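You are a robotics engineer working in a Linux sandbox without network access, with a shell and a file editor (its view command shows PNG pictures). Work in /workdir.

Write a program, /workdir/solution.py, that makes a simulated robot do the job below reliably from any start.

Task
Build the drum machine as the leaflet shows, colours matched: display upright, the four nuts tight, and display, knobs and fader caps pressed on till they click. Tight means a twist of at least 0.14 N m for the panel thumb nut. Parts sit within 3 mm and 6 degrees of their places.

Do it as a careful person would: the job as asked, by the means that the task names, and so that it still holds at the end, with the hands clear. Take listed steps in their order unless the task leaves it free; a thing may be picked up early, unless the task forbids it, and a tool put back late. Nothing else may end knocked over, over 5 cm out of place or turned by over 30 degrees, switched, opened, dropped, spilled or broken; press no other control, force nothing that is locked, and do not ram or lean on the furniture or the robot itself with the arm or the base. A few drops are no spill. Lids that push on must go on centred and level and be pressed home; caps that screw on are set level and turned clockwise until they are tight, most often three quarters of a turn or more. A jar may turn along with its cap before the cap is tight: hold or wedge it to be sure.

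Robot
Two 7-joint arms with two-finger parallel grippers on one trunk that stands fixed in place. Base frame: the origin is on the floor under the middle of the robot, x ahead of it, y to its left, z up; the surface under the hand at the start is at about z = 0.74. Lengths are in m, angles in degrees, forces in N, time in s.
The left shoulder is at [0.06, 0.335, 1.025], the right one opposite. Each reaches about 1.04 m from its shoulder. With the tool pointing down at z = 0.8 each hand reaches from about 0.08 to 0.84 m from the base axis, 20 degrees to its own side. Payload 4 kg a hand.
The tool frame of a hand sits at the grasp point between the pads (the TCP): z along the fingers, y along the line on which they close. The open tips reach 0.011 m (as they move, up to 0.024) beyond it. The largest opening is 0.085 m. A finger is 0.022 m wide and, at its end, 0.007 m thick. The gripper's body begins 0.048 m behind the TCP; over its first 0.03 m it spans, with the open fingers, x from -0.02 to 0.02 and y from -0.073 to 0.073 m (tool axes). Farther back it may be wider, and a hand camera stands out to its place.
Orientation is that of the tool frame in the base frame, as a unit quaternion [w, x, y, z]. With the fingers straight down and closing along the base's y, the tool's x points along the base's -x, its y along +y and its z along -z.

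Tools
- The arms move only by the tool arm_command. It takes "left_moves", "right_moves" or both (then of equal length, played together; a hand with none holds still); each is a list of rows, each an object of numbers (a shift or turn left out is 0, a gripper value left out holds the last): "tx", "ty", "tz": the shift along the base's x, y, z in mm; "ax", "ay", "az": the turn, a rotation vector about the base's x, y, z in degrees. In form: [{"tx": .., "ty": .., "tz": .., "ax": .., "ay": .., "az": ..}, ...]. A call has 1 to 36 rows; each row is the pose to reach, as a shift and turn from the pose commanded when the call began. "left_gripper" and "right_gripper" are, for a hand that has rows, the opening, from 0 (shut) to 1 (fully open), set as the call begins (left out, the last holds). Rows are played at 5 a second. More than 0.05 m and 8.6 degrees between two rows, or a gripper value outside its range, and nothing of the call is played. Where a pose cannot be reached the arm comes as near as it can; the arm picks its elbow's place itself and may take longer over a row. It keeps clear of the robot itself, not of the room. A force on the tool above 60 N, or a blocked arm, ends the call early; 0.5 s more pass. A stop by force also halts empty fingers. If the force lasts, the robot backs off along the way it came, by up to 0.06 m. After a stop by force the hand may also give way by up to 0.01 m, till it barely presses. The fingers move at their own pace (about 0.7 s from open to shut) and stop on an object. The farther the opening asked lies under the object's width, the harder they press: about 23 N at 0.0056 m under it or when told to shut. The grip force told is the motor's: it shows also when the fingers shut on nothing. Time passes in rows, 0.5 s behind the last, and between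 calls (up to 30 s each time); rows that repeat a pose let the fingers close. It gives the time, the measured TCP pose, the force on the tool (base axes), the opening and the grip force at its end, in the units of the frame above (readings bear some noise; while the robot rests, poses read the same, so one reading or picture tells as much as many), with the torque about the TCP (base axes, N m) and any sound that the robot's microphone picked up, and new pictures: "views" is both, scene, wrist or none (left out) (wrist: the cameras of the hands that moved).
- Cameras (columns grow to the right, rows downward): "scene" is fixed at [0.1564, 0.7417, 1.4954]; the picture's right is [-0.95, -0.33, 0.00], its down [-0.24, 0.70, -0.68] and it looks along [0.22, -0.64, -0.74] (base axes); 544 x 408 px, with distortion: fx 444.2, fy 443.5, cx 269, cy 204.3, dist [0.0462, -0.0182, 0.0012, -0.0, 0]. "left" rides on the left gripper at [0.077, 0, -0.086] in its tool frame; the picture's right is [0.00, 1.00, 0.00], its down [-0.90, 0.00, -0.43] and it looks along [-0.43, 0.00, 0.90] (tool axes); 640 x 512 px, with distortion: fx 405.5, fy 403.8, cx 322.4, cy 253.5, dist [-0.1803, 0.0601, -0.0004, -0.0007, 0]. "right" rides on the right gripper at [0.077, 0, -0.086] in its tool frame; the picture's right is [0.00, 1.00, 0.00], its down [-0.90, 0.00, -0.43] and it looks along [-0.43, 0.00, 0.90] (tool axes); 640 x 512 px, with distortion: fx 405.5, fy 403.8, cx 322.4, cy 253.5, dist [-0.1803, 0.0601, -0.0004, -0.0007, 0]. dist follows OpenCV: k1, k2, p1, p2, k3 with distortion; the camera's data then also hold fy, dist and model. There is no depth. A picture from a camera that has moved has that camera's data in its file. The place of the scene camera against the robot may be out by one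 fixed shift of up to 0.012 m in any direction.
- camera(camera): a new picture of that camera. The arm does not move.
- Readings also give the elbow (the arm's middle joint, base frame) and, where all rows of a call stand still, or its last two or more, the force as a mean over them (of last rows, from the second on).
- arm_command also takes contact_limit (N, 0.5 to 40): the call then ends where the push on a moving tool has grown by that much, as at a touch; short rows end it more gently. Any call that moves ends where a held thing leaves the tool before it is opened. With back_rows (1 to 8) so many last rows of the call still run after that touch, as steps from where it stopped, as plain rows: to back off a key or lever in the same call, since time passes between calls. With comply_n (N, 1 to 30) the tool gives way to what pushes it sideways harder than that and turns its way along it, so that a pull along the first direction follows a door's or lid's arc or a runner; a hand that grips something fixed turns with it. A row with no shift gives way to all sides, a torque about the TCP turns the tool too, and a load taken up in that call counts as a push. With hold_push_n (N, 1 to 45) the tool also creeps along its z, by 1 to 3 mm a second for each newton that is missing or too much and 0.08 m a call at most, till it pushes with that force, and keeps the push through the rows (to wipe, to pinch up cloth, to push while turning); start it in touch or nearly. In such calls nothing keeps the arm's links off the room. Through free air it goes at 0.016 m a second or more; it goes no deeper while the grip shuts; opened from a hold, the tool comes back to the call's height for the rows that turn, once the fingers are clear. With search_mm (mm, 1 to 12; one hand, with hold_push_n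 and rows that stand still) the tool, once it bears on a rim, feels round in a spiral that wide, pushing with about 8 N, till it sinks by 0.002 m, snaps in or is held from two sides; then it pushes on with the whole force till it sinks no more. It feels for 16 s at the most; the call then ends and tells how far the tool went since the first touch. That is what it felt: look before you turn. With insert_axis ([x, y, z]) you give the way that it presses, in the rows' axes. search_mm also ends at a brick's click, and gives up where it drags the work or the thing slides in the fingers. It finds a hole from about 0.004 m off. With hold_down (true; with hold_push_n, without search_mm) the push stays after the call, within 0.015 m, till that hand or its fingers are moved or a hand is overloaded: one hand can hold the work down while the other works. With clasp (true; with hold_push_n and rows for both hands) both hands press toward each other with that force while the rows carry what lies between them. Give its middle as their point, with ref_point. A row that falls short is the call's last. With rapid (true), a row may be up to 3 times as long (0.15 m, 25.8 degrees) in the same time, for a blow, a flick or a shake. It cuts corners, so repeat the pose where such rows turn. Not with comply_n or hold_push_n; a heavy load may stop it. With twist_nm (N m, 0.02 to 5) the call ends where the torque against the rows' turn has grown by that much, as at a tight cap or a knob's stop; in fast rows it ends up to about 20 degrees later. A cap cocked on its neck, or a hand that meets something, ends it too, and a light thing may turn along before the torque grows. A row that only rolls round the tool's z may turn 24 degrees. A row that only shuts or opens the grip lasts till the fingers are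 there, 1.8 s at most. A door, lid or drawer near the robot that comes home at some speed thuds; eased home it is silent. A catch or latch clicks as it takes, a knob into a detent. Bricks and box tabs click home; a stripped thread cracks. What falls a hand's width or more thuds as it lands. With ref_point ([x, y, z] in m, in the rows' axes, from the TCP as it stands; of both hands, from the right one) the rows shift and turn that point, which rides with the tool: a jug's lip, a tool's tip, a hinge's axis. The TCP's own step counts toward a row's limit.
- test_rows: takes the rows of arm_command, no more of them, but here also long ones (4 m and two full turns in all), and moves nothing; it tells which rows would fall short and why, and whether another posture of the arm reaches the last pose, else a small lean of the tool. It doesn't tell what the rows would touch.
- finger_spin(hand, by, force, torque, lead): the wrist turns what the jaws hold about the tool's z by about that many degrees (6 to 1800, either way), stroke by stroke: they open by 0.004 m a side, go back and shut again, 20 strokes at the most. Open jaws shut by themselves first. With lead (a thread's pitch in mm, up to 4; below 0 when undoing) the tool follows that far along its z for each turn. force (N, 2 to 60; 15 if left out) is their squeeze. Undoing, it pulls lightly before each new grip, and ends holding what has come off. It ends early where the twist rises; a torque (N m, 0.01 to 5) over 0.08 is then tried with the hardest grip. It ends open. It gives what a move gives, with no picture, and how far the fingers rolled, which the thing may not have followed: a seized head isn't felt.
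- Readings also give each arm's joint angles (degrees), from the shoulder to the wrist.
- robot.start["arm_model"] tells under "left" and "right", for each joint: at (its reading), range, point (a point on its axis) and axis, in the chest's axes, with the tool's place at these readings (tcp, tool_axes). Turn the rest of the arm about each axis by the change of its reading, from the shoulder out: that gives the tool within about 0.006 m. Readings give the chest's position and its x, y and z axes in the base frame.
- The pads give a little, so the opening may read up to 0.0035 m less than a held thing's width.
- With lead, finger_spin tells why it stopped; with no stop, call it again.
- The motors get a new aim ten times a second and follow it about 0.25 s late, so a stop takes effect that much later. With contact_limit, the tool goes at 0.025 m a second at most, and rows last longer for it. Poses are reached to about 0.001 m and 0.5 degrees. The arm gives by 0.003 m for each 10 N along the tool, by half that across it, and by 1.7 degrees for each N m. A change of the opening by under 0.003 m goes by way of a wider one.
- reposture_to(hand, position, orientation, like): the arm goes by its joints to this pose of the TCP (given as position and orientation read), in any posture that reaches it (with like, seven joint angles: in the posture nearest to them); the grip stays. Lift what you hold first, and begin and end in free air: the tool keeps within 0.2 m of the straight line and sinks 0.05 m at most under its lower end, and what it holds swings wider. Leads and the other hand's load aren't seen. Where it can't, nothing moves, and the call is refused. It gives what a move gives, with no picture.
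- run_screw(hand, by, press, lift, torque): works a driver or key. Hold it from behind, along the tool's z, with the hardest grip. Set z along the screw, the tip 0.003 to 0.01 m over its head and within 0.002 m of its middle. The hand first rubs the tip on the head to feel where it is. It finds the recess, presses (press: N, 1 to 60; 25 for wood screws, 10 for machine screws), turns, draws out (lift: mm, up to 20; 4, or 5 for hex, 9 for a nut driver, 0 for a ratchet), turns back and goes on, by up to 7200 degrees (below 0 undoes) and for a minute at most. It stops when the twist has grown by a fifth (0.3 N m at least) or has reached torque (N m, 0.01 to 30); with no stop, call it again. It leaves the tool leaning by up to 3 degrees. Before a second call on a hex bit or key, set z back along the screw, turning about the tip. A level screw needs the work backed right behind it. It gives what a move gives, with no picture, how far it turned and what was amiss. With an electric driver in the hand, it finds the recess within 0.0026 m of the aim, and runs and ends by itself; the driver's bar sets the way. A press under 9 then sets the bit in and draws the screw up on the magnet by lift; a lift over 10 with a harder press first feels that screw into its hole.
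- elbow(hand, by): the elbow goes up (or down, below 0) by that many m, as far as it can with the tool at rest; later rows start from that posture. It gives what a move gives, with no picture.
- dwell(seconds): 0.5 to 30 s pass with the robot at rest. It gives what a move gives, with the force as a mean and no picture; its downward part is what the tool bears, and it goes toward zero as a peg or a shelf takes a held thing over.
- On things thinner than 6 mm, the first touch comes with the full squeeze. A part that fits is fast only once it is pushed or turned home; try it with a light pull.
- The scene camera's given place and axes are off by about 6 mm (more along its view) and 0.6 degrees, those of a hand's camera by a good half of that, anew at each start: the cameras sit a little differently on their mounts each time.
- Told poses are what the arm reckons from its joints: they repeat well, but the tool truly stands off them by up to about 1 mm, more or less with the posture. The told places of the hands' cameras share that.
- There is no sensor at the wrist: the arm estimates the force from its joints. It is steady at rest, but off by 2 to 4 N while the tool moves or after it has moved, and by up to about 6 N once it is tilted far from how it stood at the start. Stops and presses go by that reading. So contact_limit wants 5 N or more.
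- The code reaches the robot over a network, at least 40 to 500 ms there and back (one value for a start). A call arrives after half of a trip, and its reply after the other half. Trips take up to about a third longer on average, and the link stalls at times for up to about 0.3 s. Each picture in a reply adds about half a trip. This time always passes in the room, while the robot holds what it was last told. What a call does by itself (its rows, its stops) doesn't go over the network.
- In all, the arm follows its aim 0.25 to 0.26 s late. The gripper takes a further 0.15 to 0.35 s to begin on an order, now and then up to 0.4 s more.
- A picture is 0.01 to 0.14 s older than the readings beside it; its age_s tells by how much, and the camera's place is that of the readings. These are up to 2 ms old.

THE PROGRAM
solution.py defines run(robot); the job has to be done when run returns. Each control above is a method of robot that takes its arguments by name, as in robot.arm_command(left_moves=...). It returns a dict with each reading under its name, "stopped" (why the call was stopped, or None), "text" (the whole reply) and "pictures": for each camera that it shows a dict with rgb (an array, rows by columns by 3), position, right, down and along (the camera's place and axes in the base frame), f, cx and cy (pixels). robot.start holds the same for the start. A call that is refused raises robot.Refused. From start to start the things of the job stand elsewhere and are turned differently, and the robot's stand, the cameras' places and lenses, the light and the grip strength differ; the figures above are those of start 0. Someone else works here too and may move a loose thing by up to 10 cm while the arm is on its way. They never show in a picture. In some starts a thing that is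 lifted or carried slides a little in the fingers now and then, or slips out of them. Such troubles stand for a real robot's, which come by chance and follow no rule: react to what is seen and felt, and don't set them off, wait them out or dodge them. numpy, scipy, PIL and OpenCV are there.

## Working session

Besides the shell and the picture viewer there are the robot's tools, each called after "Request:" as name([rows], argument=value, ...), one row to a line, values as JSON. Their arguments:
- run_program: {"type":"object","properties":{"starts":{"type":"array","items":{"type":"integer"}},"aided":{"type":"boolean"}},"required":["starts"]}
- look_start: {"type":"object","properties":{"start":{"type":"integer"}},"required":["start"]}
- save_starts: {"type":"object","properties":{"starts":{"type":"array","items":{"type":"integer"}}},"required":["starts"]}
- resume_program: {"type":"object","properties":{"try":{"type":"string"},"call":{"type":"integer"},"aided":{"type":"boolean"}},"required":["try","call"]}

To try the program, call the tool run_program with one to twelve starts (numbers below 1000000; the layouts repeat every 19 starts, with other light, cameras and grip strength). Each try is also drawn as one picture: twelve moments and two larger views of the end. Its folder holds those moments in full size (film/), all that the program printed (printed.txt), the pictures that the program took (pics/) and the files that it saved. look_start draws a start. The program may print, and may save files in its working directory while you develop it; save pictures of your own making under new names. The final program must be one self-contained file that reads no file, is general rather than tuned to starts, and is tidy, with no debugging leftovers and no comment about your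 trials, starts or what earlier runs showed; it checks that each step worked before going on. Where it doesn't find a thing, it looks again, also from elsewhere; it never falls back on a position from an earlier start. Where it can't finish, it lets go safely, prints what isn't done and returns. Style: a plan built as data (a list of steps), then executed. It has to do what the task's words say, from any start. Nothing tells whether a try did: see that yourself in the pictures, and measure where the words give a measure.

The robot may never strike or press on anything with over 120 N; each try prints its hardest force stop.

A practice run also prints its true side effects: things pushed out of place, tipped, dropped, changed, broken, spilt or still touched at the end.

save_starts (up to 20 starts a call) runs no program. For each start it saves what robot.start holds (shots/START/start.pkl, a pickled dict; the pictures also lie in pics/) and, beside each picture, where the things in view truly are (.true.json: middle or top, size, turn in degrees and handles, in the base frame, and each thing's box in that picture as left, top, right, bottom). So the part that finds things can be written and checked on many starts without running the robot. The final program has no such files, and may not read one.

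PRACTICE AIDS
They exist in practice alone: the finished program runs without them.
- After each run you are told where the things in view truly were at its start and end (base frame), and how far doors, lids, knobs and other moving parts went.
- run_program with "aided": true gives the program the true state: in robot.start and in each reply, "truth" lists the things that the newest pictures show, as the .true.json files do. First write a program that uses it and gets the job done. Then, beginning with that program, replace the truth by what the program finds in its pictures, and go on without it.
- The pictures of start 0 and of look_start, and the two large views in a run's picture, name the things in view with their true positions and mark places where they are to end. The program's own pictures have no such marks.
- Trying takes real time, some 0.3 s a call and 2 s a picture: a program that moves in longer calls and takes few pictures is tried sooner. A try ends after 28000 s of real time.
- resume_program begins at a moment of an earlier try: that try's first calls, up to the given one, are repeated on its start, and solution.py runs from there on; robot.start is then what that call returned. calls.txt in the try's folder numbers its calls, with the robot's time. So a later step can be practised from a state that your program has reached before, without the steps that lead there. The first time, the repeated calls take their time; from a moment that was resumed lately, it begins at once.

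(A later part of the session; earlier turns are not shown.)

Request:
run_program(starts=[47,49,50,51,52,54,56,38,41,46,48,55])

```text
start 47: the program ran to its end; ended at 685 s after 210 calls; force stops 0; side effects: none; picture: runs/023_start47/film.png
truly, at the start (base frame, m): drum machine case middle [0.608, 0.144, 0.769], turned -90.0 degrees; drum circuit board middle [0.629, 0.434, 0.776], turned -90.0 degrees; red drum pad middle [0.404, 0.296, 0.759], turned 24.0 degrees; orange drum pad middle [0.517, 0.574, 0.758], turned 160.0 degrees; yellow drum pad middle [0.426, 0.544, 0.759], turned 129.0 degrees; red drum pad middle [0.397, 0.483, 0.759], turned 146.0 degrees; orange drum pad middle [0.336, 0.327, 0.75], turned 177.0 degrees; yellow drum pad middle [0.348, 0.048, 0.75], turned 69.0 degrees; drum machine panel middle [0.624, -0.146, 0.777], turned -90.0 degrees; tempo display middle [0.398, 0.114, 0.758], turned -171.0 degrees; panel thumb nut middle [0.355, 0.227, 0.746], turned 79.0 degrees; panel thumb nut middle [0.505, 0.435, 0.755], turned -100.0 degrees; panel thumb nut middle [0.417, 0.404, 0.755], turned 180.0 degrees; panel thumb nut middle [0.352, -0.114, 0.746], turned -47.0 degrees; red encoder knob middle [0.467, -0.188, 0.758], turned 38.0 degrees; yellow encoder knob middle [0.467, 0.014, 0.758], turned -172.0 degrees
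truly, at the end (base frame, m): drum machine case middle [0.608, 0.144, 0.769], turned -90.0 degrees; drum circuit board middle [0.609, 0.144, 0.776], turned -90.0 degrees; red drum pad middle [0.602, 0.216, 0.774], turned 0.0 degrees; orange drum pad middle [0.603, 0.172, 0.774], turned 90.0 degrees; yellow drum pad middle [0.603, 0.128, 0.774], turned 90.0 degrees; red drum pad middle [0.558, 0.216, 0.774], turned 90.0 degrees; orange drum pad middle [0.559, 0.171, 0.774], turned 180.0 degrees; yellow drum pad middle [0.559, 0.128, 0.774], turned 90.0 degrees; drum machine panel middle [0.624, -0.146, 0.777], turned -90.0 degrees; tempo display middle [0.655, 0.075, 0.772], turned -91.0 degrees; panel thumb nut middle [0.355, 0.227, 0.746], turned 79.0 degrees; panel thumb nut middle [0.505, 0.435, 0.755], turned -100.0 degrees; panel thumb nut middle [0.417, 0.404, 0.755], turned 180.0 degrees; panel thumb nut middle [0.352, -0.114, 0.746], turned -47.0 degrees; red encoder knob middle [0.467, -0.188, 0.758], turned 38.0 degrees; yellow encoder knob middle [0.467, 0.014, 0.758], turned -172.0 degrees
fit the panel: there is no way to bring the panel to its place
fit the panel: there is no way to bring the panel to its place
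fit the panel: there is no way to bring the panel to its place
fit the panel: there is no way to bring the panel to its place
fit the panel: there is no way to bring the panel to its place
fit the panel: there is no way to bring the panel to its place
fit the panel: there is no way to bring the panel to its place
fit the panel: there is no way to bring the panel to its place
fit the panel: there is no way to bring the panel to its place
fit the panel: there is no way to bring the panel to its place
FAILED STEP fit the panel
Not done: fit the panel; fit the rear left nut; fit the front left nut; fit the front right nut; fit the rear right nut; fit the red knob; fit the yellow knob; fit the green knob; fit the blue knob; fit the left fader cap; fit the middle fader cap; fit the right fader cap
time 684.8

start 49: the program ran to its end; ended at 1709 s after 499 calls; force stops 0; side effects: none; picture: runs/023_start49/film.png
truly, at the start (base frame, m): drum machine case middle [0.5, -0.014, 0.769], turned -89.0 degrees; drum circuit board middle [0.515, 0.276, 0.776], turned -89.0 degrees; red drum pad middle [0.348, 0.178, 0.759], turned -108.0 degrees; orange drum pad middle [0.329, 0.295, 0.759], turned -93.0 degrees; yellow drum pad middle [0.308, 0.406, 0.759], turned -154.0 degrees; red drum pad middle [0.248, 0.049, 0.75], turned -84.0 degrees; orange drum pad middle [0.401, 0.416, 0.758], turned -177.0 degrees; yellow drum pad middle [0.245, 0.278, 0.75], turned 148.0 degrees; drum machine panel middle [0.522, -0.304, 0.777], turned -89.0 degrees; tempo display middle [0.307, 0.116, 0.758], turned 117.0 degrees; panel thumb nut middle [0.304, -0.019, 0.755], turned -107.0 degrees; panel thumb nut middle [0.367, -0.354, 0.755], turned -9.0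 degrees; panel thumb nut middle [0.312, -0.08, 0.755], turned 18.0 degrees; panel thumb nut middle [0.234, -0.186, 0.746], turned 18.0 degrees; red encoder knob middle [0.32, -0.278, 0.758], turned 124.0 degrees; yellow encoder knob middle [0.358, 0.0, 0.758], turned -70.0 degrees
truly, at the end (base frame, m): drum machine case middle [0.5, -0.012, 0.769], turned -89.0 degrees; drum circuit board middle [0.501, -0.012, 0.776], turned -89.0 degrees; orange drum pad middle [0.494, 0.016, 0.774], turned -179.0 degrees; yellow drum pad middle [0.495, -0.028, 0.774], turned -179.0 degrees; orange drum pad middle [0.451, 0.015, 0.774], turned -179.0 degrees; yellow drum pad middle [0.451, -0.029, 0.774], turned 91.0 degrees; drum machine panel middle [0.501, -0.012, 0.791], turned -89.0 degrees; tempo display middle [0.548, -0.08, 0.772], turned -90.0 degrees; panel thumb nut middle [0.574, -0.123, 0.784], turned -107.0 degrees; panel thumb nut middle [0.43, -0.125, 0.784], turned 3.0 degrees; green encoder knob middle [0.547, -0.005, 0.788], turned 109.0 degrees; blue encoder knob middle [0.547, -0.039, 0.788], turned -177.0 degrees; fader cap middle [0.462, -0.059, 0.786], turned 91.0 degrees; fader cap middle [0.49, -0.08, 0.786], turned -89.0 degrees; fader cap middle [0.474, -0.101, 0.786], turned -89.0 degrees; purple modular lead middle [0.55, 0.522, 0.743]
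fit the board: what the hand held has slipped out
fit the front orange pad: the pad has slid in the fingers
fit the rear left nut: the grip did not take
fit the blue knob: what the hand held has slipped out
The drum machine is built.
time 1708.6

start 50: the program ran to its end; ended at 603 s after 198 calls; force stops 0; side effects: none; picture: runs/023_start50/film.png
truly, at the start (base frame, m): drum machine case middle [0.642, 0.155, 0.769], turned -89.0 degrees; drum circuit board middle [0.656, 0.445, 0.776], turned -89.0 degrees; red drum pad middle [0.495, 0.544, 0.759], turned -69.0 degrees; orange drum pad middle [0.442, 0.201, 0.759], turned -143.0 degrees; yellow drum pad middle [0.41, 0.501, 0.756], turned -6.0 degrees; red drum pad middle [0.437, 0.399, 0.759], turned -55.0 degrees; orange drum pad middle [0.41, 0.566, 0.757], turned -56.0 degrees; yellow drum pad middle [0.534, 0.492, 0.759], turned 98.0 degrees; drum machine panel middle [0.665, -0.135, 0.777], turned -89.0 degrees; tempo display middle [0.394, 0.102, 0.749], turned -85.0 degrees; panel thumb nut middle [0.443, -0.07, 0.755], turned -67.0 degrees; panel thumb nut middle [0.38, -0.011, 0.746], turned 145.0 degrees; panel thumb nut middle [0.454, 0.077, 0.755], turned -154.0 degrees; panel thumb nut middle [0.389, 0.253, 0.746], turned 81.0 degrees; red encoder knob middle [0.438, -0.216, 0.758], turned 149.0 degrees; yellow encoder knob middle [0.52, 0.039, 0.758], turned -115.0 degrees
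truly, at the end (base frame, m): drum machine case middle [0.624, 0.155, 0.769], turned -89.0 degrees; drum circuit board middle [0.625, 0.155, 0.776], turned -89.0 degrees; red drum pad middle [0.617, 0.227, 0.774], turned -89.0 degrees; orange drum pad middle [0.618, 0.183, 0.774], turned -179.0 degrees; yellow drum pad middle [0.575, 0.138, 0.774], turned -89.0 degrees; red drum pad middle [0.573, 0.226, 0.774], turned 1.0 degrees; orange drum pad middle [0.574, 0.182, 0.774], turned -179.0 degrees; yellow drum pad middle [0.619, 0.139, 0.774], turned 91.0 degrees; drum machine panel middle [0.665, -0.135, 0.777], turned -89.0 degrees; tempo display middle [0.672, 0.087, 0.773], turned -88.0 degrees; panel thumb nut middle [0.443, -0.07, 0.755], turned -67.0 degrees; panel thumb nut middle [0.38, -0.011, 0.746], turned 145.0 degrees; panel thumb nut middle [0.454, 0.077, 0.755], turned -154.0 degrees; panel thumb nut middle [0.389, 0.253, 0.746], turned 81.0 degrees; red encoder knob middle [0.438, -0.216, 0.758], turned 149.0 degrees; yellow encoder knob middle [0.514, -0.058, 0.758], turned -80.0 degrees
fit the panel: there is no way to bring the panel to its place
fit the panel: there is no way to bring the panel to its place
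fit the panel: there is no way to bring the panel to its place
fit the panel: there is no way to bring the panel to its place
fit the panel: there is no way to bring the panel to its place
fit the panel: there is no way to bring the panel to its place
fit the panel: there is no way to bring the panel to its place
fit the panel: there is no way to bring the panel to its place
fit the panel: there is no way to bring the panel to its place
fit the panel: there is no way to bring the panel to its place
FAILED STEP fit the panel
Not done: fit the panel; fit the rear left nut; fit the front left nut; fit the front right nut; fit the rear right nut; fit the red knob; fit the yellow knob; fit the green knob; fit the blue knob; fit the left fader cap; fit the middle fader cap; fit the right fader cap
time 603.2

start 51: the program ran to its end; ended at 1407 s after 440 calls; force stops 0; side effects: none; picture: runs/023_start51/film.png
truly, at the start (base frame, m): drum machine case middle [0.58, -0.01, 0.769], turned -90.0 degrees; drum circuit board middle [0.6, 0.28, 0.776], turned -90.0 degrees; red drum pad middle [0.437, 0.078, 0.759], turned -100.0 degrees; orange drum pad middle [0.38, 0.125, 0.759], turned 42.0 degrees; yellow drum pad middle [0.442, 0.324, 0.759], turned -43.0 degrees; red drum pad middle [0.382, 0.203, 0.759], turned -26.0 degrees; orange drum pad middle [0.438, 0.381, 0.759], turned 163.0 degrees; yellow drum pad middle [0.41, 0.261, 0.759], turned -99.0 degrees; drum machine panel middle [0.597, -0.3, 0.777], turned -90.0 degrees; tempo display middle [0.353, 0.302, 0.754], turned -61.0 degrees; panel thumb nut middle [0.338, -0.033, 0.746], turned -104.0 degrees; panel thumb nut middle [0.328, 0.049, 0.746], turned 159.0 degrees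; panel thumb nut middle [0.406, -0.337, 0.755], turned -97.0 degrees; panel thumb nut middle [0.483, -0.416, 0.755], turned 92.0 degrees; red encoder knob middle [0.439, -0.108, 0.758], turned 39.0 degrees; yellow encoder knob middle [0.392, -0.139, 0.758], turned -60.0 degrees
truly, at the end (base frame, m): drum machine case middle [0.579, -0.009, 0.769], turned -90.0 degrees; drum circuit board middle [0.58, -0.009, 0.776], turned -91.0 degrees; red drum pad middle [0.575, 0.063, 0.774], turned -90.0 degrees; orange drum pad middle [0.574, 0.019, 0.774], turned -1.0 degrees; yellow drum pad middle [0.53, -0.025, 0.774], turned -90.0 degrees; red drum pad middle [0.531, 0.063, 0.774], turned -1.0 degrees; orange drum pad middle [0.53, 0.019, 0.774], turned 89.0 degrees; yellow drum pad middle [0.574, -0.026, 0.774], turned 180.0 degrees; drum machine panel middle [0.58, -0.009, 0.791], turned -90.0 degrees; tempo display middle [0.625, -0.079, 0.772], turned -90.0 degrees; panel thumb nut middle [0.508, 0.103, 0.784], turned -113.0 degrees; panel thumb nut middle [0.506, -0.121, 0.784], turned 132.0 degrees; panel thumb nut middle [0.652, 0.102, 0.784], turned 131.0 degrees; red encoder knob middle [0.626, 0.064, 0.788], turned 25.0 degrees; yellow encoder knob middle [0.626, 0.03, 0.788], turned -71.0 degrees; green encoder knob middle [0.626, -0.004, 0.788], turned 161.0 degrees
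fit the rear left nut: the grip did not take
The drum machine is built.
time 1407.1

start 52: the program ran to its end; ended at 2339 s after 725 calls; force stops 0; side effects: none; picture: runs/023_start52/film.png
truly, at the start (base frame, m): drum machine case middle [0.53, 0.09, 0.769], turned -90.0 degrees; drum circuit board middle [0.55, 0.38, 0.776], turned -90.0 degrees; red drum pad middle [0.338, 0.268, 0.759], turned -141.0 degrees; orange drum pad middle [0.308, 0.462, 0.757], turned 167.0 degrees; yellow drum pad middle [0.28, 0.377, 0.75], turned 93.0 degrees; red drum pad middle [0.405, 0.268, 0.759], turned 165.0 degrees; orange drum pad middle [0.425, 0.484, 0.759], turned -120.0 degrees; yellow drum pad middle [0.318, 0.079, 0.759], turned -164.0 degrees; drum machine panel middle [0.547, -0.2, 0.777], turned -90.0 degrees; tempo display middle [0.334, 0.384, 0.758], turned 75.0 degrees; panel thumb nut middle [0.305, 0.317, 0.748], turned 124.0 degrees; panel thumb nut middle [0.377, 0.374, 0.755], turned -39.0 degrees; panel thumb nut middle [0.306, 0.196, 0.749], turned 56.0 degrees; panel thumb nut middle [0.286, -0.197, 0.746], turned -57.0 degrees; red encoder knob middle [0.324, 0.008, 0.758], turned -126.0 degrees; yellow encoder knob middle [0.42, 0.153, 0.758], turned 80.0 degrees
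truly, at the end (base frame, m): drum machine case middle [0.487, 0.002, 0.775], turned -54.0 degrees; drum circuit board middle [0.486, 0.002, 0.782], turned -54.0 degrees; red drum pad middle [0.44, 0.057, 0.777], turned -144.0 degrees; orange drum pad middle [0.43, -0.004, 0.78], turned 126.0 degrees; yellow drum pad middle [0.455, -0.04, 0.781], turned 126.0 degrees; red drum pad middle [0.404, 0.031, 0.778], turned -144.0 degrees; orange drum pad middle [0.465, 0.022, 0.779], turned -144.0 degrees; yellow drum pad middle [0.491, -0.014, 0.78], turned -144.0 degrees; drum machine panel middle [0.487, 0.003, 0.796], turned -54.0 degrees; tempo display middle [0.564, -0.027, 0.779], turned -54.0 degrees; panel thumb nut middle [0.611, -0.046, 0.792], turned -73.0 degrees; panel thumb nut middle [0.362, 0.051, 0.788], turned -33.0 degrees; panel thumb nut middle [0.494, -0.13, 0.796], turned -18.0 degrees; blue encoder knob middle [0.54, 0.007, 0.793], turned 80.0 degrees; fader cap middle [0.481, -0.059, 0.795], turned 126.0 degrees; fader cap middle [0.516, -0.06, 0.795], turned 126.0 degrees
fit the rear left nut: what the hand held has slipped out
fit the front left nut: the grip did not take
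fit the front left nut: what the hand held has slipped out
fit the front left nut: the nut is not where it was
fit the front left nut: the panel is not where it was
fit the front left nut: the panel is not where it was
fit the front left nut: the nut does not go into its place
fit the front right nut: the panel is not where it was
fit the rear right nut: what the hand held has slipped out
The drum machine is built.
time 2339.3

start 54: the program ran to its end; ended at 1614 s after 474 calls; force stops 0; side effects: none; picture: runs/023_start54/film.png
truly, at the start (base frame, m): drum machine case middle [0.541, -0.006, 0.769], turned -90.0 degrees; drum circuit board middle [0.563, 0.284, 0.776], turned -90.0 degrees; red drum pad middle [0.421, 0.038, 0.759], turned -103.0 degrees; orange drum pad middle [0.34, 0.339, 0.759], turned 154.0 degrees; yellow drum pad middle [0.318, 0.027, 0.757], turned -147.0 degrees; red drum pad middle [0.426, 0.208, 0.759], turned 137.0 degrees; orange drum pad middle [0.364, 0.472, 0.75], turned -66.0 degrees; yellow drum pad middle [0.433, 0.368, 0.759], turned -20.0 degrees; drum machine panel middle [0.556, -0.296, 0.777], turned -90.0 degrees; tempo display middle [0.289, 0.248, 0.749], turned 136.0 degrees; panel thumb nut middle [0.653, -0.106, 0.755], turned -38.0 degrees; panel thumb nut middle [0.332, -0.275, 0.755], turned -104.0 degrees; panel thumb nut middle [0.453, 0.157, 0.755], turned -8.0 degrees; panel thumb nut middle [0.425, 0.101, 0.755], turned -151.0 degrees; red encoder knob middle [0.292, -0.242, 0.749], turned -35.0 degrees; yellow encoder knob middle [0.43, -0.331, 0.758], turned 27.0 degrees
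truly, at the end (base frame, m): drum machine case middle [0.541, -0.008, 0.769], turned -90.0 degrees; drum circuit board middle [0.542, -0.009, 0.776], turned -90.0 degrees; red drum pad middle [0.492, 0.063, 0.774], turned -90.0 degrees; orange drum pad middle [0.492, 0.019, 0.774], turned 90.0 degrees; yellow drum pad middle [0.492, -0.025, 0.774], turned -90.0 degrees; red drum pad middle [0.536, 0.063, 0.774], turned 90.0 degrees; orange drum pad middle [0.536, 0.019, 0.774], turned -89.0 degrees; yellow drum pad middle [0.536, -0.025, 0.774], turned 0.0 degrees; drum machine panel middle [0.542, -0.009, 0.791], turned -90.0 degrees; tempo display middle [0.588, -0.078, 0.772], turned -91.0 degrees; panel thumb nut middle [0.613, -0.12, 0.784], turned -66.0 degrees; panel thumb nut middle [0.469, -0.12, 0.784], turned -138.0 degrees; panel thumb nut middle [0.469, 0.104, 0.784], turned -36.0 degrees; panel thumb nut middle [0.613, 0.104, 0.784], turned -154.0 degrees; red encoder knob middle [0.588, 0.065, 0.788], turned -3.0 degrees; yellow encoder knob middle [0.588, 0.031, 0.788], turned 62.0 degrees
calibrate the left camera: the board is not where it was
calibrate the left camera: the board is not where it was
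calibrate the left camera: the board is not where it was
The drum machine is built.
time 1614.3

start 56: the program ran to its end; ended at 1542 s after 470 calls; force stops 0; side effects: none; picture: runs/023_start56/film.png
truly, at the start (base frame, m): drum machine case middle [0.633, 0.038, 0.769], turned -90.0 degrees; drum circuit board middle [0.654, 0.328, 0.776], turned -90.0 degrees; red drum pad middle [0.504, 0.435, 0.759], turned -117.0 degrees; orange drum pad middle [0.464, 0.215, 0.759], turned -67.0 degrees; yellow drum pad middle [0.41, -0.021, 0.757], turned 146.0 degrees; red drum pad middle [0.441, 0.161, 0.759], turned 179.0 degrees; orange drum pad middle [0.441, 0.471, 0.757], turned 178.0 degrees; yellow drum pad middle [0.403, 0.297, 0.755], turned 10.0 degrees; drum machine panel middle [0.649, -0.252, 0.777], turned -90.0 degrees; tempo display middle [0.419, 0.098, 0.758], turned -61.0 degrees; panel thumb nut middle [0.513, 0.082, 0.755], turned -173.0 degrees; panel thumb nut middle [0.379, -0.09, 0.746], turned -142.0 degrees; panel thumb nut middle [0.525, 0.291, 0.755], turned 50.0 degrees; panel thumb nut middle [0.465, -0.27, 0.755], turned -129.0 degrees; red encoder knob middle [0.521, -0.331, 0.758], turned 30.0 degrees; yellow encoder knob middle [0.462, -0.098, 0.758], turned 114.0 degrees
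truly, at the end (base frame, m): drum machine case middle [0.633, 0.039, 0.769], turned -90.0 degrees; drum circuit board middle [0.633, 0.039, 0.776], turned -91.0 degrees; red drum pad middle [0.584, 0.111, 0.774], turned -91.0 degrees; orange drum pad middle [0.628, 0.067, 0.774], turned -91.0 degrees; yellow drum pad middle [0.627, 0.023, 0.774], turned -91.0 degrees; red drum pad middle [0.628, 0.11, 0.774], turned 179.0 degrees; orange drum pad middle [0.583, 0.067, 0.774], turned 179.0 degrees; yellow drum pad middle [0.583, 0.023, 0.774], turned -1.0 degrees; drum machine panel middle [0.633, 0.039, 0.791], turned -90.0 degrees; tempo display middle [0.679, -0.031, 0.772], turned -91.0 degrees; panel thumb nut middle [0.562, 0.151, 0.784], turned 168.0 degrees; panel thumb nut middle [0.706, 0.151, 0.784], turned -125.0 degrees; panel thumb nut middle [0.705, -0.073, 0.784], turned -33.0 degrees; panel thumb nut middle [0.561, -0.073, 0.784], turned -128.0 degrees; red encoder knob middle [0.68, 0.112, 0.788], turned 84.0 degrees; yellow encoder knob middle [0.68, 0.078, 0.788], turned 137.0 degrees
The drum machine is built.
time 1542.0

start 38: the program ran to its end; ended at 1470 s after 465 calls; force stops 0; side effects: none; picture: runs/023_start38/film.png
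truly, at the start (base frame, m): drum machine case middle [0.53, 0.04, 0.769], turned -90.0 degrees; drum circuit board middle [0.55, 0.33, 0.776], turned -90.0 degrees; red drum pad middle [0.305, 0.448, 0.757], turned 159.0 degrees; orange drum pad middle [0.427, 0.221, 0.759], turned -16.0 degrees; yellow drum pad middle [0.431, 0.428, 0.759], turned 123.0 degrees; red drum pad middle [0.396, 0.153, 0.759], turned -38.0 degrees; orange drum pad middle [0.358, 0.288, 0.759], turned 57.0 degrees; yellow drum pad middle [0.303, 0.034, 0.756], turned -179.0 degrees; drum machine panel middle [0.547, -0.25, 0.777], turned -90.0 degrees; tempo display middle [0.322, 0.084, 0.758], turned -174.0 degrees; panel thumb nut middle [0.41, 0.053, 0.755], turned -147.0 degrees; panel thumb nut middle [0.657, 0.084, 0.749], turned -89.0 degrees; panel thumb nut middle [0.416, -0.091, 0.755], turned -123.0 degrees; panel thumb nut middle [0.281, -0.159, 0.746], turned 68.0 degrees; red encoder knob middle [0.343, -0.055, 0.758], turned 15.0 degrees; yellow encoder knob middle [0.395, -0.158, 0.758], turned 6.0 degrees
truly, at the end (base frame, m): drum machine case middle [0.531, 0.041, 0.769], turned -90.0 degrees; drum circuit board middle [0.532, 0.042, 0.776], turned -90.0 degrees; red drum pad middle [0.482, 0.113, 0.774], turned -180.0 degrees; orange drum pad middle [0.526, 0.07, 0.774], turned 0.0 degrees; yellow drum pad middle [0.526, 0.025, 0.774], turned 90.0 degrees; red drum pad middle [0.525, 0.113, 0.774], turned 0.0 degrees; orange drum pad middle [0.482, 0.07, 0.774], turned 0.0 degrees; yellow drum pad middle [0.482, 0.025, 0.774], turned -180.0 degrees; drum machine panel middle [0.531, 0.042, 0.791], turned -90.0 degrees; tempo display middle [0.578, -0.028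, 0.773], turned -90.0 degrees; panel thumb nut middle [0.46, -0.071, 0.784], turned 176.0 degrees; panel thumb nut middle [0.604, -0.071, 0.784], turned -4.0 degrees; panel thumb nut middle [0.602, 0.153, 0.784], turned -162.0 degrees; panel thumb nut middle [0.458, 0.153, 0.784], turned 55.0 degrees; red encoder knob middle [0.577, 0.116, 0.788], turned 50.0 degrees; yellow encoder knob middle [0.577, 0.082, 0.788], turned 27.0 degrees
fit the front left nut: the grip did not take
The drum machine is built.
time 1469.5

start 41: the program ran to its end; ended at 1544 s after 449 calls; force stops 0; side effects: none; picture: runs/023_start41/film.png
truly, at the start (base frame, m): drum machine case middle [0.62, 0.004, 0.769], turned -95.0 degrees; drum circuit board middle [0.6, 0.28, 0.776], turned -90.0 degrees; red drum pad middle [0.419, 0.4, 0.759], turned -143.0 degrees; orange drum pad middle [0.345, 0.221, 0.755], turned 16.0 degrees; yellow drum pad middle [0.416, 0.128, 0.759], turned -7.0 degrees; red drum pad middle [0.395, -0.05, 0.759], turned -9.0 degrees; orange drum pad middle [0.437, 0.345, 0.759], turned -27.0 degrees; yellow drum pad middle [0.381, 0.299, 0.759], turned 5.0 degrees; drum machine panel middle [0.597, -0.3, 0.777], turned -90.0 degrees; tempo display middle [0.341, 0.108, 0.751], turned -79.0 degrees; panel thumb nut middle [0.343, 0.167, 0.746], turned 70.0 degrees; panel thumb nut middle [0.33, -0.084, 0.746], turned 32.0 degrees; panel thumb nut middle [0.339, 0.067, 0.746], turned 157.0 degrees; panel thumb nut middle [0.456, -0.055, 0.755], turned -75.0 degrees; red encoder knob middle [0.493, -0.146, 0.758], turned -170.0 degrees; yellow encoder knob middle [0.474, 0.048, 0.758], turned 116.0 degrees
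truly, at the end (base frame, m): drum machine case middle [0.621, 0.003, 0.769], turned -95.0 degrees; drum circuit board middle [0.622, 0.002, 0.776], turned -95.0 degrees; red drum pad middle [0.578, 0.078, 0.774], turned 176.0 degrees; orange drum pad middle [0.574, 0.034, 0.774], turned -5.0 degrees; yellow drum pad middle [0.615, -0.013, 0.774], turned -4.0 degrees; red drum pad middle [0.622, 0.074, 0.774], turned -5.0 degrees; orange drum pad middle [0.618, 0.031, 0.774], turned -95.0 degrees; yellow drum pad middle [0.571, -0.01, 0.774], turned -5.0 degrees; drum machine panel middle [0.622, 0.003, 0.791], turned -95.0 degrees; tempo display middle [0.662, -0.07, 0.772], turned -95.0 degrees; panel thumb nut middle [0.702, 0.109, 0.784], turned 43.0 degrees; panel thumb nut middle [0.54, -0.103, 0.784], turned 13.0 degrees; panel thumb nut middle [0.684, -0.114, 0.784], turned -129.0 degrees; red encoder knob middle [0.674, 0.072, 0.788], turned -129.0 degrees; yellow encoder knob middle [0.671, 0.039, 0.788], turned 133.0 degrees; green encoder knob middle [0.668, 0.005, 0.788], turned -85.0 degrees
The drum machine is built.
time 1543.6

start 46: the program ran to its end; ended at 1675 s after 489 calls; force stops 0; side effects: none; picture: runs/023_start46/film.png
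truly, at the start (base frame, m): drum machine case middle [0.591, 0.126, 0.769], turned 88.0 degrees; drum circuit board middle [0.6, 0.43, 0.776], turned -90.0 degrees; red drum pad middle [0.358, 0.317, 0.757], turned 101.0 degrees; orange drum pad middle [0.336, 0.466, 0.75], turned -173.0 degrees; yellow drum pad middle [0.359, 0.396, 0.758], turned -91.0 degrees; red drum pad middle [0.372, 0.239, 0.759], turned 141.0 degrees; orange drum pad middle [0.439, 0.524, 0.759], turned 110.0 degrees; yellow drum pad middle [0.388, 0.172, 0.759], turned -11.0 degrees; drum machine panel middle [0.597, -0.15, 0.777], turned -90.0 degrees; tempo display middle [0.452, 0.145, 0.758], turned 72.0 degrees; panel thumb nut middle [0.489, 0.422, 0.755], turned -32.0 degrees; panel thumb nut middle [0.407, 0.391, 0.755], turned 20.0 degrees; panel thumb nut middle [0.4, 0.087, 0.755], turned -149.0 degrees; panel thumb nut middle [0.334, -0.101, 0.746], turned -65.0 degrees; red encoder knob middle [0.439, 0.016, 0.758], turned 150.0 degrees; yellow encoder knob middle [0.403, -0.264, 0.758], turned 97.0 degrees
truly, at the end (base frame, m): drum machine case middle [0.591, 0.126, 0.769], turned 88.0 degrees; drum circuit board middle [0.592, 0.126, 0.776], turned 88.0 degrees; red drum pad middle [0.595, 0.054, 0.774], turned 88.0 degrees; orange drum pad middle [0.641, 0.096, 0.774], turned 178.0 degrees; yellow drum pad middle [0.642, 0.14, 0.774], turned -92.0 degrees; red drum pad middle [0.639, 0.052, 0.774], turned 178.0 degrees; orange drum pad middle [0.597, 0.097, 0.774], turned -2.0 degrees; yellow drum pad middle [0.598, 0.142, 0.774], turned -2.0 degrees; drum machine panel middle [0.592, 0.126, 0.791], turned 88.0 degrees; tempo display middle [0.548, 0.197,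 0.772], turned 88.0 degrees; panel thumb nut middle [0.667, 0.236, 0.784], turned -60.0 degrees; panel thumb nut middle [0.523, 0.24, 0.784], turned -19.0 degrees; panel thumb nut middle [0.66, 0.012, 0.784], turned 160.0 degrees; panel thumb nut middle [0.516, 0.017, 0.784], turned -94.0 degrees; red encoder knob middle [0.543, 0.054, 0.788], turned 146.0 degrees; yellow encoder knob middle [0.544, 0.088, 0.788], turned 136.0 degrees
fit the board: what the hand held has slipped out
The drum machine is built.
time 1675.3

start 48: the program ran to its end; ended at 1939 s after 520 calls; force stops 0; side effects: none; picture: runs/023_start48/film.png
truly, at the start (base frame, m): drum machine case middle [0.68, -0.01, 0.769], turned -90.0 degrees; drum circuit board middle [0.7, 0.28, 0.776], turned -90.0 degrees; red drum pad middle [0.522, 0.179, 0.759], turned 115.0 degrees; orange drum pad middle [0.533, 0.115, 0.759], turned 111.0 degrees; yellow drum pad middle [0.451, 0.343, 0.756], turned -164.0 degrees; red drum pad middle [0.578, 0.356, 0.759], turned -4.0 degrees; orange drum pad middle [0.475, 0.275, 0.759], turned 92.0 degrees; yellow drum pad middle [0.479, 0.07, 0.759], turned -96.0 degrees; drum machine panel middle [0.697, -0.3, 0.777], turned -90.0 degrees; tempo display middle [0.453, 0.177, 0.754], turned 168.0 degrees; panel thumb nut middle [0.793, 0.059, 0.755], turned -114.0 degrees; panel thumb nut middle [0.803, 0.014, 0.749], turned -112.0 degrees; panel thumb nut middle [0.444, -0.229, 0.746], turned 175.0 degrees; panel thumb nut middle [0.47, 0.02, 0.755], turned -115.0 degrees; red encoder knob middle [0.472, -0.352, 0.758], turned 59.0 degrees; yellow encoder knob middle [0.521, -0.15, 0.758], turned 50.0 degrees
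truly, at the end (base frame, m): drum machine case middle [0.631, -0.014, 0.769], turned -90.0 degrees; drum circuit board middle [0.632, -0.015, 0.776], turned -90.0 degrees; red drum pad middle [0.582, 0.058, 0.774], turned 89.0 degrees; orange drum pad middle [0.626, 0.013, 0.774], turned 90.0 degrees; yellow drum pad middle [0.582, -0.03, 0.774], turned 90.0 degrees; red drum pad middle [0.626, 0.057, 0.774], turned 0.0 degrees; orange drum pad middle [0.582, 0.013, 0.774], turned 89.0 degrees; yellow drum pad middle [0.626, -0.031, 0.774], turned -91.0 degrees; drum machine panel middle [0.631, -0.015, 0.791], turned -90.0 degrees; tempo display middle [0.677, -0.084, 0.772], turned -91.0 degrees; panel thumb nut middle [0.558, -0.126, 0.784], turned -155.0 degrees; panel thumb nut middle [0.702, -0.127, 0.784], turned 134.0 degrees; panel thumb nut middle [0.56, 0.098, 0.784], turned 174.0 degrees; panel thumb nut middle [0.704, 0.097, 0.784], turned -129.0 degrees; red encoder knob middle [0.678, 0.059, 0.788], turned 108.0 degrees; yellow encoder knob middle [0.678, 0.025, 0.788], turned 100.0 degrees
The drum machine is built.
time 1938.8

start 55: the program ran to its end; ended at 1713 s after 494 calls; force stops 0; side effects: drums fader2 is still touched; picture: runs/023_start55/film.png
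truly, at the start (base frame, m): drum machine case middle [0.53, 0.09, 0.769], turned -90.0 degrees; drum circuit board middle [0.55, 0.38, 0.776], turned -90.0 degrees; red drum pad middle [0.349, 0.489, 0.759], turned 147.0 degrees; orange drum pad middle [0.413, 0.447, 0.759], turned 105.0 degrees; yellow drum pad middle [0.402, 0.138, 0.759], turned -138.0 degrees; red drum pad middle [0.331, 0.392, 0.759], turned -75.0 degrees; orange drum pad middle [0.289, 0.459, 0.75], turned 124.0 degrees; yellow drum pad middle [0.302, 0.138, 0.756], turned -51.0 degrees; drum machine panel middle [0.547, -0.2, 0.777], turned -90.0 degrees; tempo display middle [0.411, 0.521, 0.756], turned 107.0 degrees; panel thumb nut middle [0.299, 0.242, 0.746], turned -37.0 degrees; panel thumb nut middle [0.369, -0.174, 0.755], turned 46.0 degrees; panel thumb nut middle [0.357, -0.04, 0.755], turned -51.0 degrees; panel thumb nut middle [0.303, 0.194, 0.749], turned -153.0 degrees; red encoder knob middle [0.285, -0.042, 0.749], turned -50.0 degrees; yellow encoder knob middle [0.333, 0.05, 0.758], turned 43.0 degrees
truly, at the end (base frame, m): drum machine case middle [0.529, 0.09, 0.769], turned -90.0 degrees; drum circuit board middle [0.529, 0.09, 0.776], turned -90.0 degrees; yellow drum pad middle [0.479, 0.074, 0.774], turned -180.0 degrees; drum machine panel middle [0.529, 0.09, 0.791], turned -90.0 degrees; tempo display middle [0.575, 0.021, 0.772], turned -90.0 degrees; panel thumb nut middle [0.457, -0.022, 0.784], turned -102.0 degrees; panel thumb nut middle [0.601, -0.022, 0.784], turned 21.0 degrees; fader cap middle [0.41, 0.007, 0.756], turned 64.0 degrees; fader cap middle [0.409, -0.268, 0.756], turned -174.0 degrees; fader cap middle [0.298, 0.577, 1.005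], turned -135.0 degrees; purple modular lead middle [0.6, 0.623, 0.743]; purple patch plug middle [0.579, 0.729, 0.745], turned 53.0 degrees
fit the display: what the hand held has slipped out
fit the blue knob: the knob is not where it was
fit the left fader cap: the arm fell short
fit the left fader cap: the place is out of reach
fit the left fader cap: the place is out of reach
fit the left fader cap: the place is out of reach
fit the left fader cap: the place is out of reach
fit the left fader cap: the place is out of reach
fit the left fader cap: the place is out of reach
fit the left fader cap: the place is out of reach
fit the left fader cap: the place is out of reach
fit the left fader cap: the place is out of reach
FAILED STEP fit the left fader cap
fit the middle fader cap: the place is out of reach
fit the middle fader cap: the place is out of reach
fit the middle fader cap: the place is out of reach
fit the middle fader cap: the place is out of reach
fit the middle fader cap: the place is out of reach
fit the middle fader cap: the place is out of reach
fit the middle fader cap: the place is out of reach
fit the middle fader cap: the place is out of reach
fit the middle fader cap: the place is out of reach
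fit the middle fader cap: the place is out of reach
FAILED STEP fit the middle fader cap
fit the right fader cap: the place is out of reach
fit the right fader cap: the place is out of reach
fit the right fader cap: the place is out of reach
fit the right fader cap: the place is out of reach
fit the right fader cap: the place is out of reach
fit the right fader cap: the place is out of reach
fit the right fader cap: the place is out of reach
fit the right fader cap: the place is out of reach
fit the right fader cap: the place is out of reach
fit the right fader cap: the place is out of reach
FAILED STEP fit the right fader cap
While withdrawing: the place is out of reach
The drum machine is built.
time 1712.7
```

```bash
cd /workdir; grep -n -A8 "STEP fit the panel" runs/023_start47/log.txt | cut -c1-220; grep -n -B8 -A8 "STEP fit the panel" runs/023_start50/log.txt | cut -c1-220;  grep -n -A22 "STEP fit the left fader" runs/023_start55/log.txt | cut -c1-220; head -30 runs/023_start54/log.txt | cut -c1-300
```

```text
114:[578 #177] STEP fit the panel
115-[578 #177]   plan  panel [623, -146, 777] t0: none
116-[578 #177]   plan  panel [623, -146, 777] t0: none
117-[596 #181]     measure>deck s0.91 [-0.2, 0.4, -0.4] hd-0.0 t0.3
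118-[596 #181] !! SETBACK there is no way to bring the panel to its place
119-[596 #181]   plan  panel [623, -146, 776] t0: none
120-[596 #181]   plan  panel [623, -146, 776] t0: none
121-[606 #184]     measure>deck s0.94 [0.0, -0.0, -0.1] hd0.0 t0.0
122-[606 #184] !! SETBACK there is no way to bring the panel to its place
--
155:[674 #208] FAILED STEP fit the panel
156-[685 #210]     reposture right  [300.6, -580.3, 1030.2] F [0.0, -0.7, 0.7] w 0.0853 []
157-[685 #210] END cpu 33
97-[431 #137]     seen 2v at [391, 97, 749]: 1.93 e0.73  display [393, 102, 748] t2 | 1.65 e0.69  display [393, 102, 748] t0
98-[431 #137]   plan  display [393, 102, 749] t0: left seat cost0.3 w0.022/0.030 lean0
99-[436 #138]     confirm s0.80 [-0.1, -0.4, -0.0] hd-0.1 t0.0
100-[440 #140]     grasped w0.0221
101-[445 #142]     in hand [0.0, -0.3, 0.0] hd0.0 t0.0
102-[445 #142]     confirm>deck s0.77 [0.1, -0.7, 0.4] hd0.1 t0.0
103-[450 #144]     arm_comma left {'hold_push_n': 10} [672.0, 86.8, 792.4] F [-3.0, 1.8, 6.0] w 0.0221 ['heard: snap']
104-[450 #144]     lowered True [-0.0, 0.3, 0.7] hd0.2 t0.1 F[-3.0, 1.8, 6.0]
105:[453 #146] STEP fit the panel
106-[453 #146]   plan  panel [666, -135, 777] t0: none
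107-[467 #149]     seen 2v at [653, -264, 757]: 0.83 e0.16  display [678, -265, 742] t104 | 0.81 e0.16  fader cap [683, -265, 748] t156
108-[471 #150]     seen 3v at [653, -264, 757]: 0.79 e0.18  fader cap [676, -265, 749] t149 | 0.77 e0.12  display [678, -265, 743] t69
109-[471 #150]   plan  panel [666, -135, 777] t0: none
110-[471 #150]   removal  fader cap [538, -149, 756] t0: [464.0, -18.0, 749.2] hd90.0 t0.0
111-[482 #152]     confirm s0.87 [0.5, -1.4, -0.0] hd-0.4 t0.0
112-[486 #154]     grasped w0.0199
113-[495 #159]   plan  panel [666, -135, 777] t0: none
--
149-[580 #191]   plan  panel [666, -135, 777] t0: none
150-[580 #191]   plan  panel [666, -135, 777] t0: none
151-[589 #194]     measure>deck s0.93 [0.0, -0.0, -0.0] hd-0.0 t0.0
152-[589 #194] !! SETBACK there is no way to bring the panel to its place
153-[589 #194]   plan  panel [666, -135, 777] t0: none
154-[589 #194]   plan  panel [666, -135, 777] t0: none
155-[598 #197]     measure>deck s0.94 [-0.2, 0.0, 0.1] hd-0.0 t0.0
156-[598 #197] !! SETBACK there is no way to bring the panel to its place
157:[598 #197] FAILED STEP fit the panel
158-[603 #198] END cpu 28
260:[1620 #445] STEP fit the left fader cap
261-[1620 #445]   plan  fader cap [294, -156, 746] t90: left stage [367.8, -43.5, 755.0] hd60.0 t90.0 cost0.4 w0.020/0.028 lean1
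262-[1627 #446]     confirm s0.73 [0.0, 0.7, 0.7] hd0.0 t1.2
263-[1631 #448]     grasped w0.02
264-[1651 #455]     seen 2v at [364, -50, 755]: 1.65 e0.72  fader cap [363, -51, 755] t88 | 1.47 e0.64  fader cap [363, -51, 755] t95
265-[1651 #455]   plan  fader cap [363, -51, 755] t88: left stage [372.0, -42.0, 751.6] hd60.0 t0.0 cost1.3 w0.020/0.028 lean43
266-[1657 #456]     confirm s0.79 [-0.0, 0.2, -0.4] hd-0.0 t0.3
267-[1662 #458]     grasped w0.02
268-[1665 #461] REFUSED reposture_to it found no way there; nothing moved
269-[1665 #461] !! SETBACK the arm fell short
270-[1667 #462] !! SETBACK the place is out of reach
271-[1668 #463] !! SETBACK the place is out of reach
272-[1669 #464] !! SETBACK the place is out of reach
273-[1670 #465] !! SETBACK the place is out of reach
274-[1671 #466] !! SETBACK the place is out of reach
275-[1673 #467] !! SETBACK the place is out of reach
276-[1674 #468] !! SETBACK the place is out of reach
277-[1675 #469] !! SETBACK the place is out of reach
278-[1676 #470] !! SETBACK the place is out of reach
279:[1676 #470] FAILED STEP fit the left fader cap
280-[1676 #470] STEP fit the middle fader cap
281-[1677 #471] !! SETBACK the place is out of reach
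282-[1678 #472] !! SETBACK the place is out of reach
283-[1679 #473] !! SETBACK the place is out of reach
284-[1680 #474] !! SETBACK the place is out of reach
285-[1682 #475] !! SETBACK the place is out of reach
286-[1683 #476] !! SETBACK the place is out of reach
287-[1684 #477] !! SETBACK the place is out of reach
288-[1685 #478] !! SETBACK the place is out of reach
289-[1686 #479] !! SETBACK the place is out of reach
290-[1687 #480] !! SETBACK the place is out of reach
291-[1687 #480] FAILED STEP fit the middle fader cap
292-[1687 #480] STEP fit the right fader cap
293-[1689 #481] !! SETBACK the place is out of reach
294-[1690 #482] !! SETBACK the place is out of reach
295-[1691 #483] !! SETBACK the place is out of reach
296-[1692 #484] !! SETBACK the place is out of reach
297-[1693 #485] !! SETBACK the place is out of reach
298-[1694 #486] !! SETBACK the place is out of reach
299-[1695 #487] !! SETBACK the place is out of reach
300-[1696 #488] !! SETBACK the place is out of reach
301-[1698 #489] !! SETBACK the place is out of reach
[0 #0] STEP survey the bench
[9 #2]     reposture right  [300.0, -579.8, 1030.0] F [-0.2, 0.6, -1.3] w 0.0851 []
[46 #11] STEP calibrate the right camera
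[73 #16]   cam [1.4, 2.4, -0.6, -0.4, -0.3, 0.1]
[73 #16] STEP calibrate the left camera
[124 #28]     reposture left  [299.6, 580.6, 1030.5] F [0.6, 0.0, 0.4] w 0.0851 []
[140 #32] !! SETBACK the board is not where it was
[203 #47] !! SETBACK the board is not where it was
[254 #59]     reposture left  [300.2, 579.8, 1030.1] F [-0.4, 0.4, 0.5] w 0.0851 []
[269 #63] !! SETBACK the board is not where it was
[295 #69]   cam [-2.2, 6.0, 0.9, -0.1, 0.4, -0.6]
[295 #69] STEP spot the small parts
[295 #69]   case [543.0, -9.0, 748.7] hd-89.9 t0.0 stock 19: k20@297,244 k15@293,-308 k15@296,-161 k14@357,-212 r34@423,38 r33@427,206 r22@281,244 r20@293,-241 o36@340,337 o35@364,468 y36@320,25 y34@433,367 y20@454,156 y19@431,-330 y19@426,100 y19@331,-274 y17@654,-106 g20@348,-74 b19@405,-420
[295 #69] STEP make the case ready
[302 #70]   lettering True
[302 #70] STEP fit the board
[302 #70]   plan  board [563, 283, 776] t0: left seat cost0.5 w0.057/0.065 lean0
[311 #73]     measure>deck s0.80 [-1.9, -2.2, -0.7] hd0.0 t0.0
[315 #74]     confirm>deck s0.78 [-0.3, -0.2, 0.3] hd0.0 t0.2
[320 #76]     grasped w0.0572
[325 #78]     in hand [-0.2, -0.3, -0.1] hd0.2 t0.3
[326 #79]     in hand [-0.2, -0.4, -0.1] hd0.2 t0.3
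[329 #80]     lowered True [0.2, 0.6, 0.8] hd-0.2 t0.4 F[0.0, 0.2, 3.4]
[342 #85]     measure>deck s0.82 [0.3, 0.4, 0.6] hd0.0 t0.1
[342 #85]     measure>deck s0.79 [-0.0, 0.2, 0.0] hd0.0 t0.0
[342 #85] STEP fit the rear red pad
[350 #87]     seen 2v at [427, 206, 758]: 1.70 e0.70 red pad [426, 208, 760] t0 | 0.96 e0.37 red pad [425, 207, 752] t150
[350 #87]   plan red pad [426, 208, 760] t0: left seat cost0.2 w0.026/0.034 lean0
[353 #88]     confirm s0.67 [-0.1, 0.3, 0.0] hd-0.1 t0.0
[357 #90]     grasped w0.026
```

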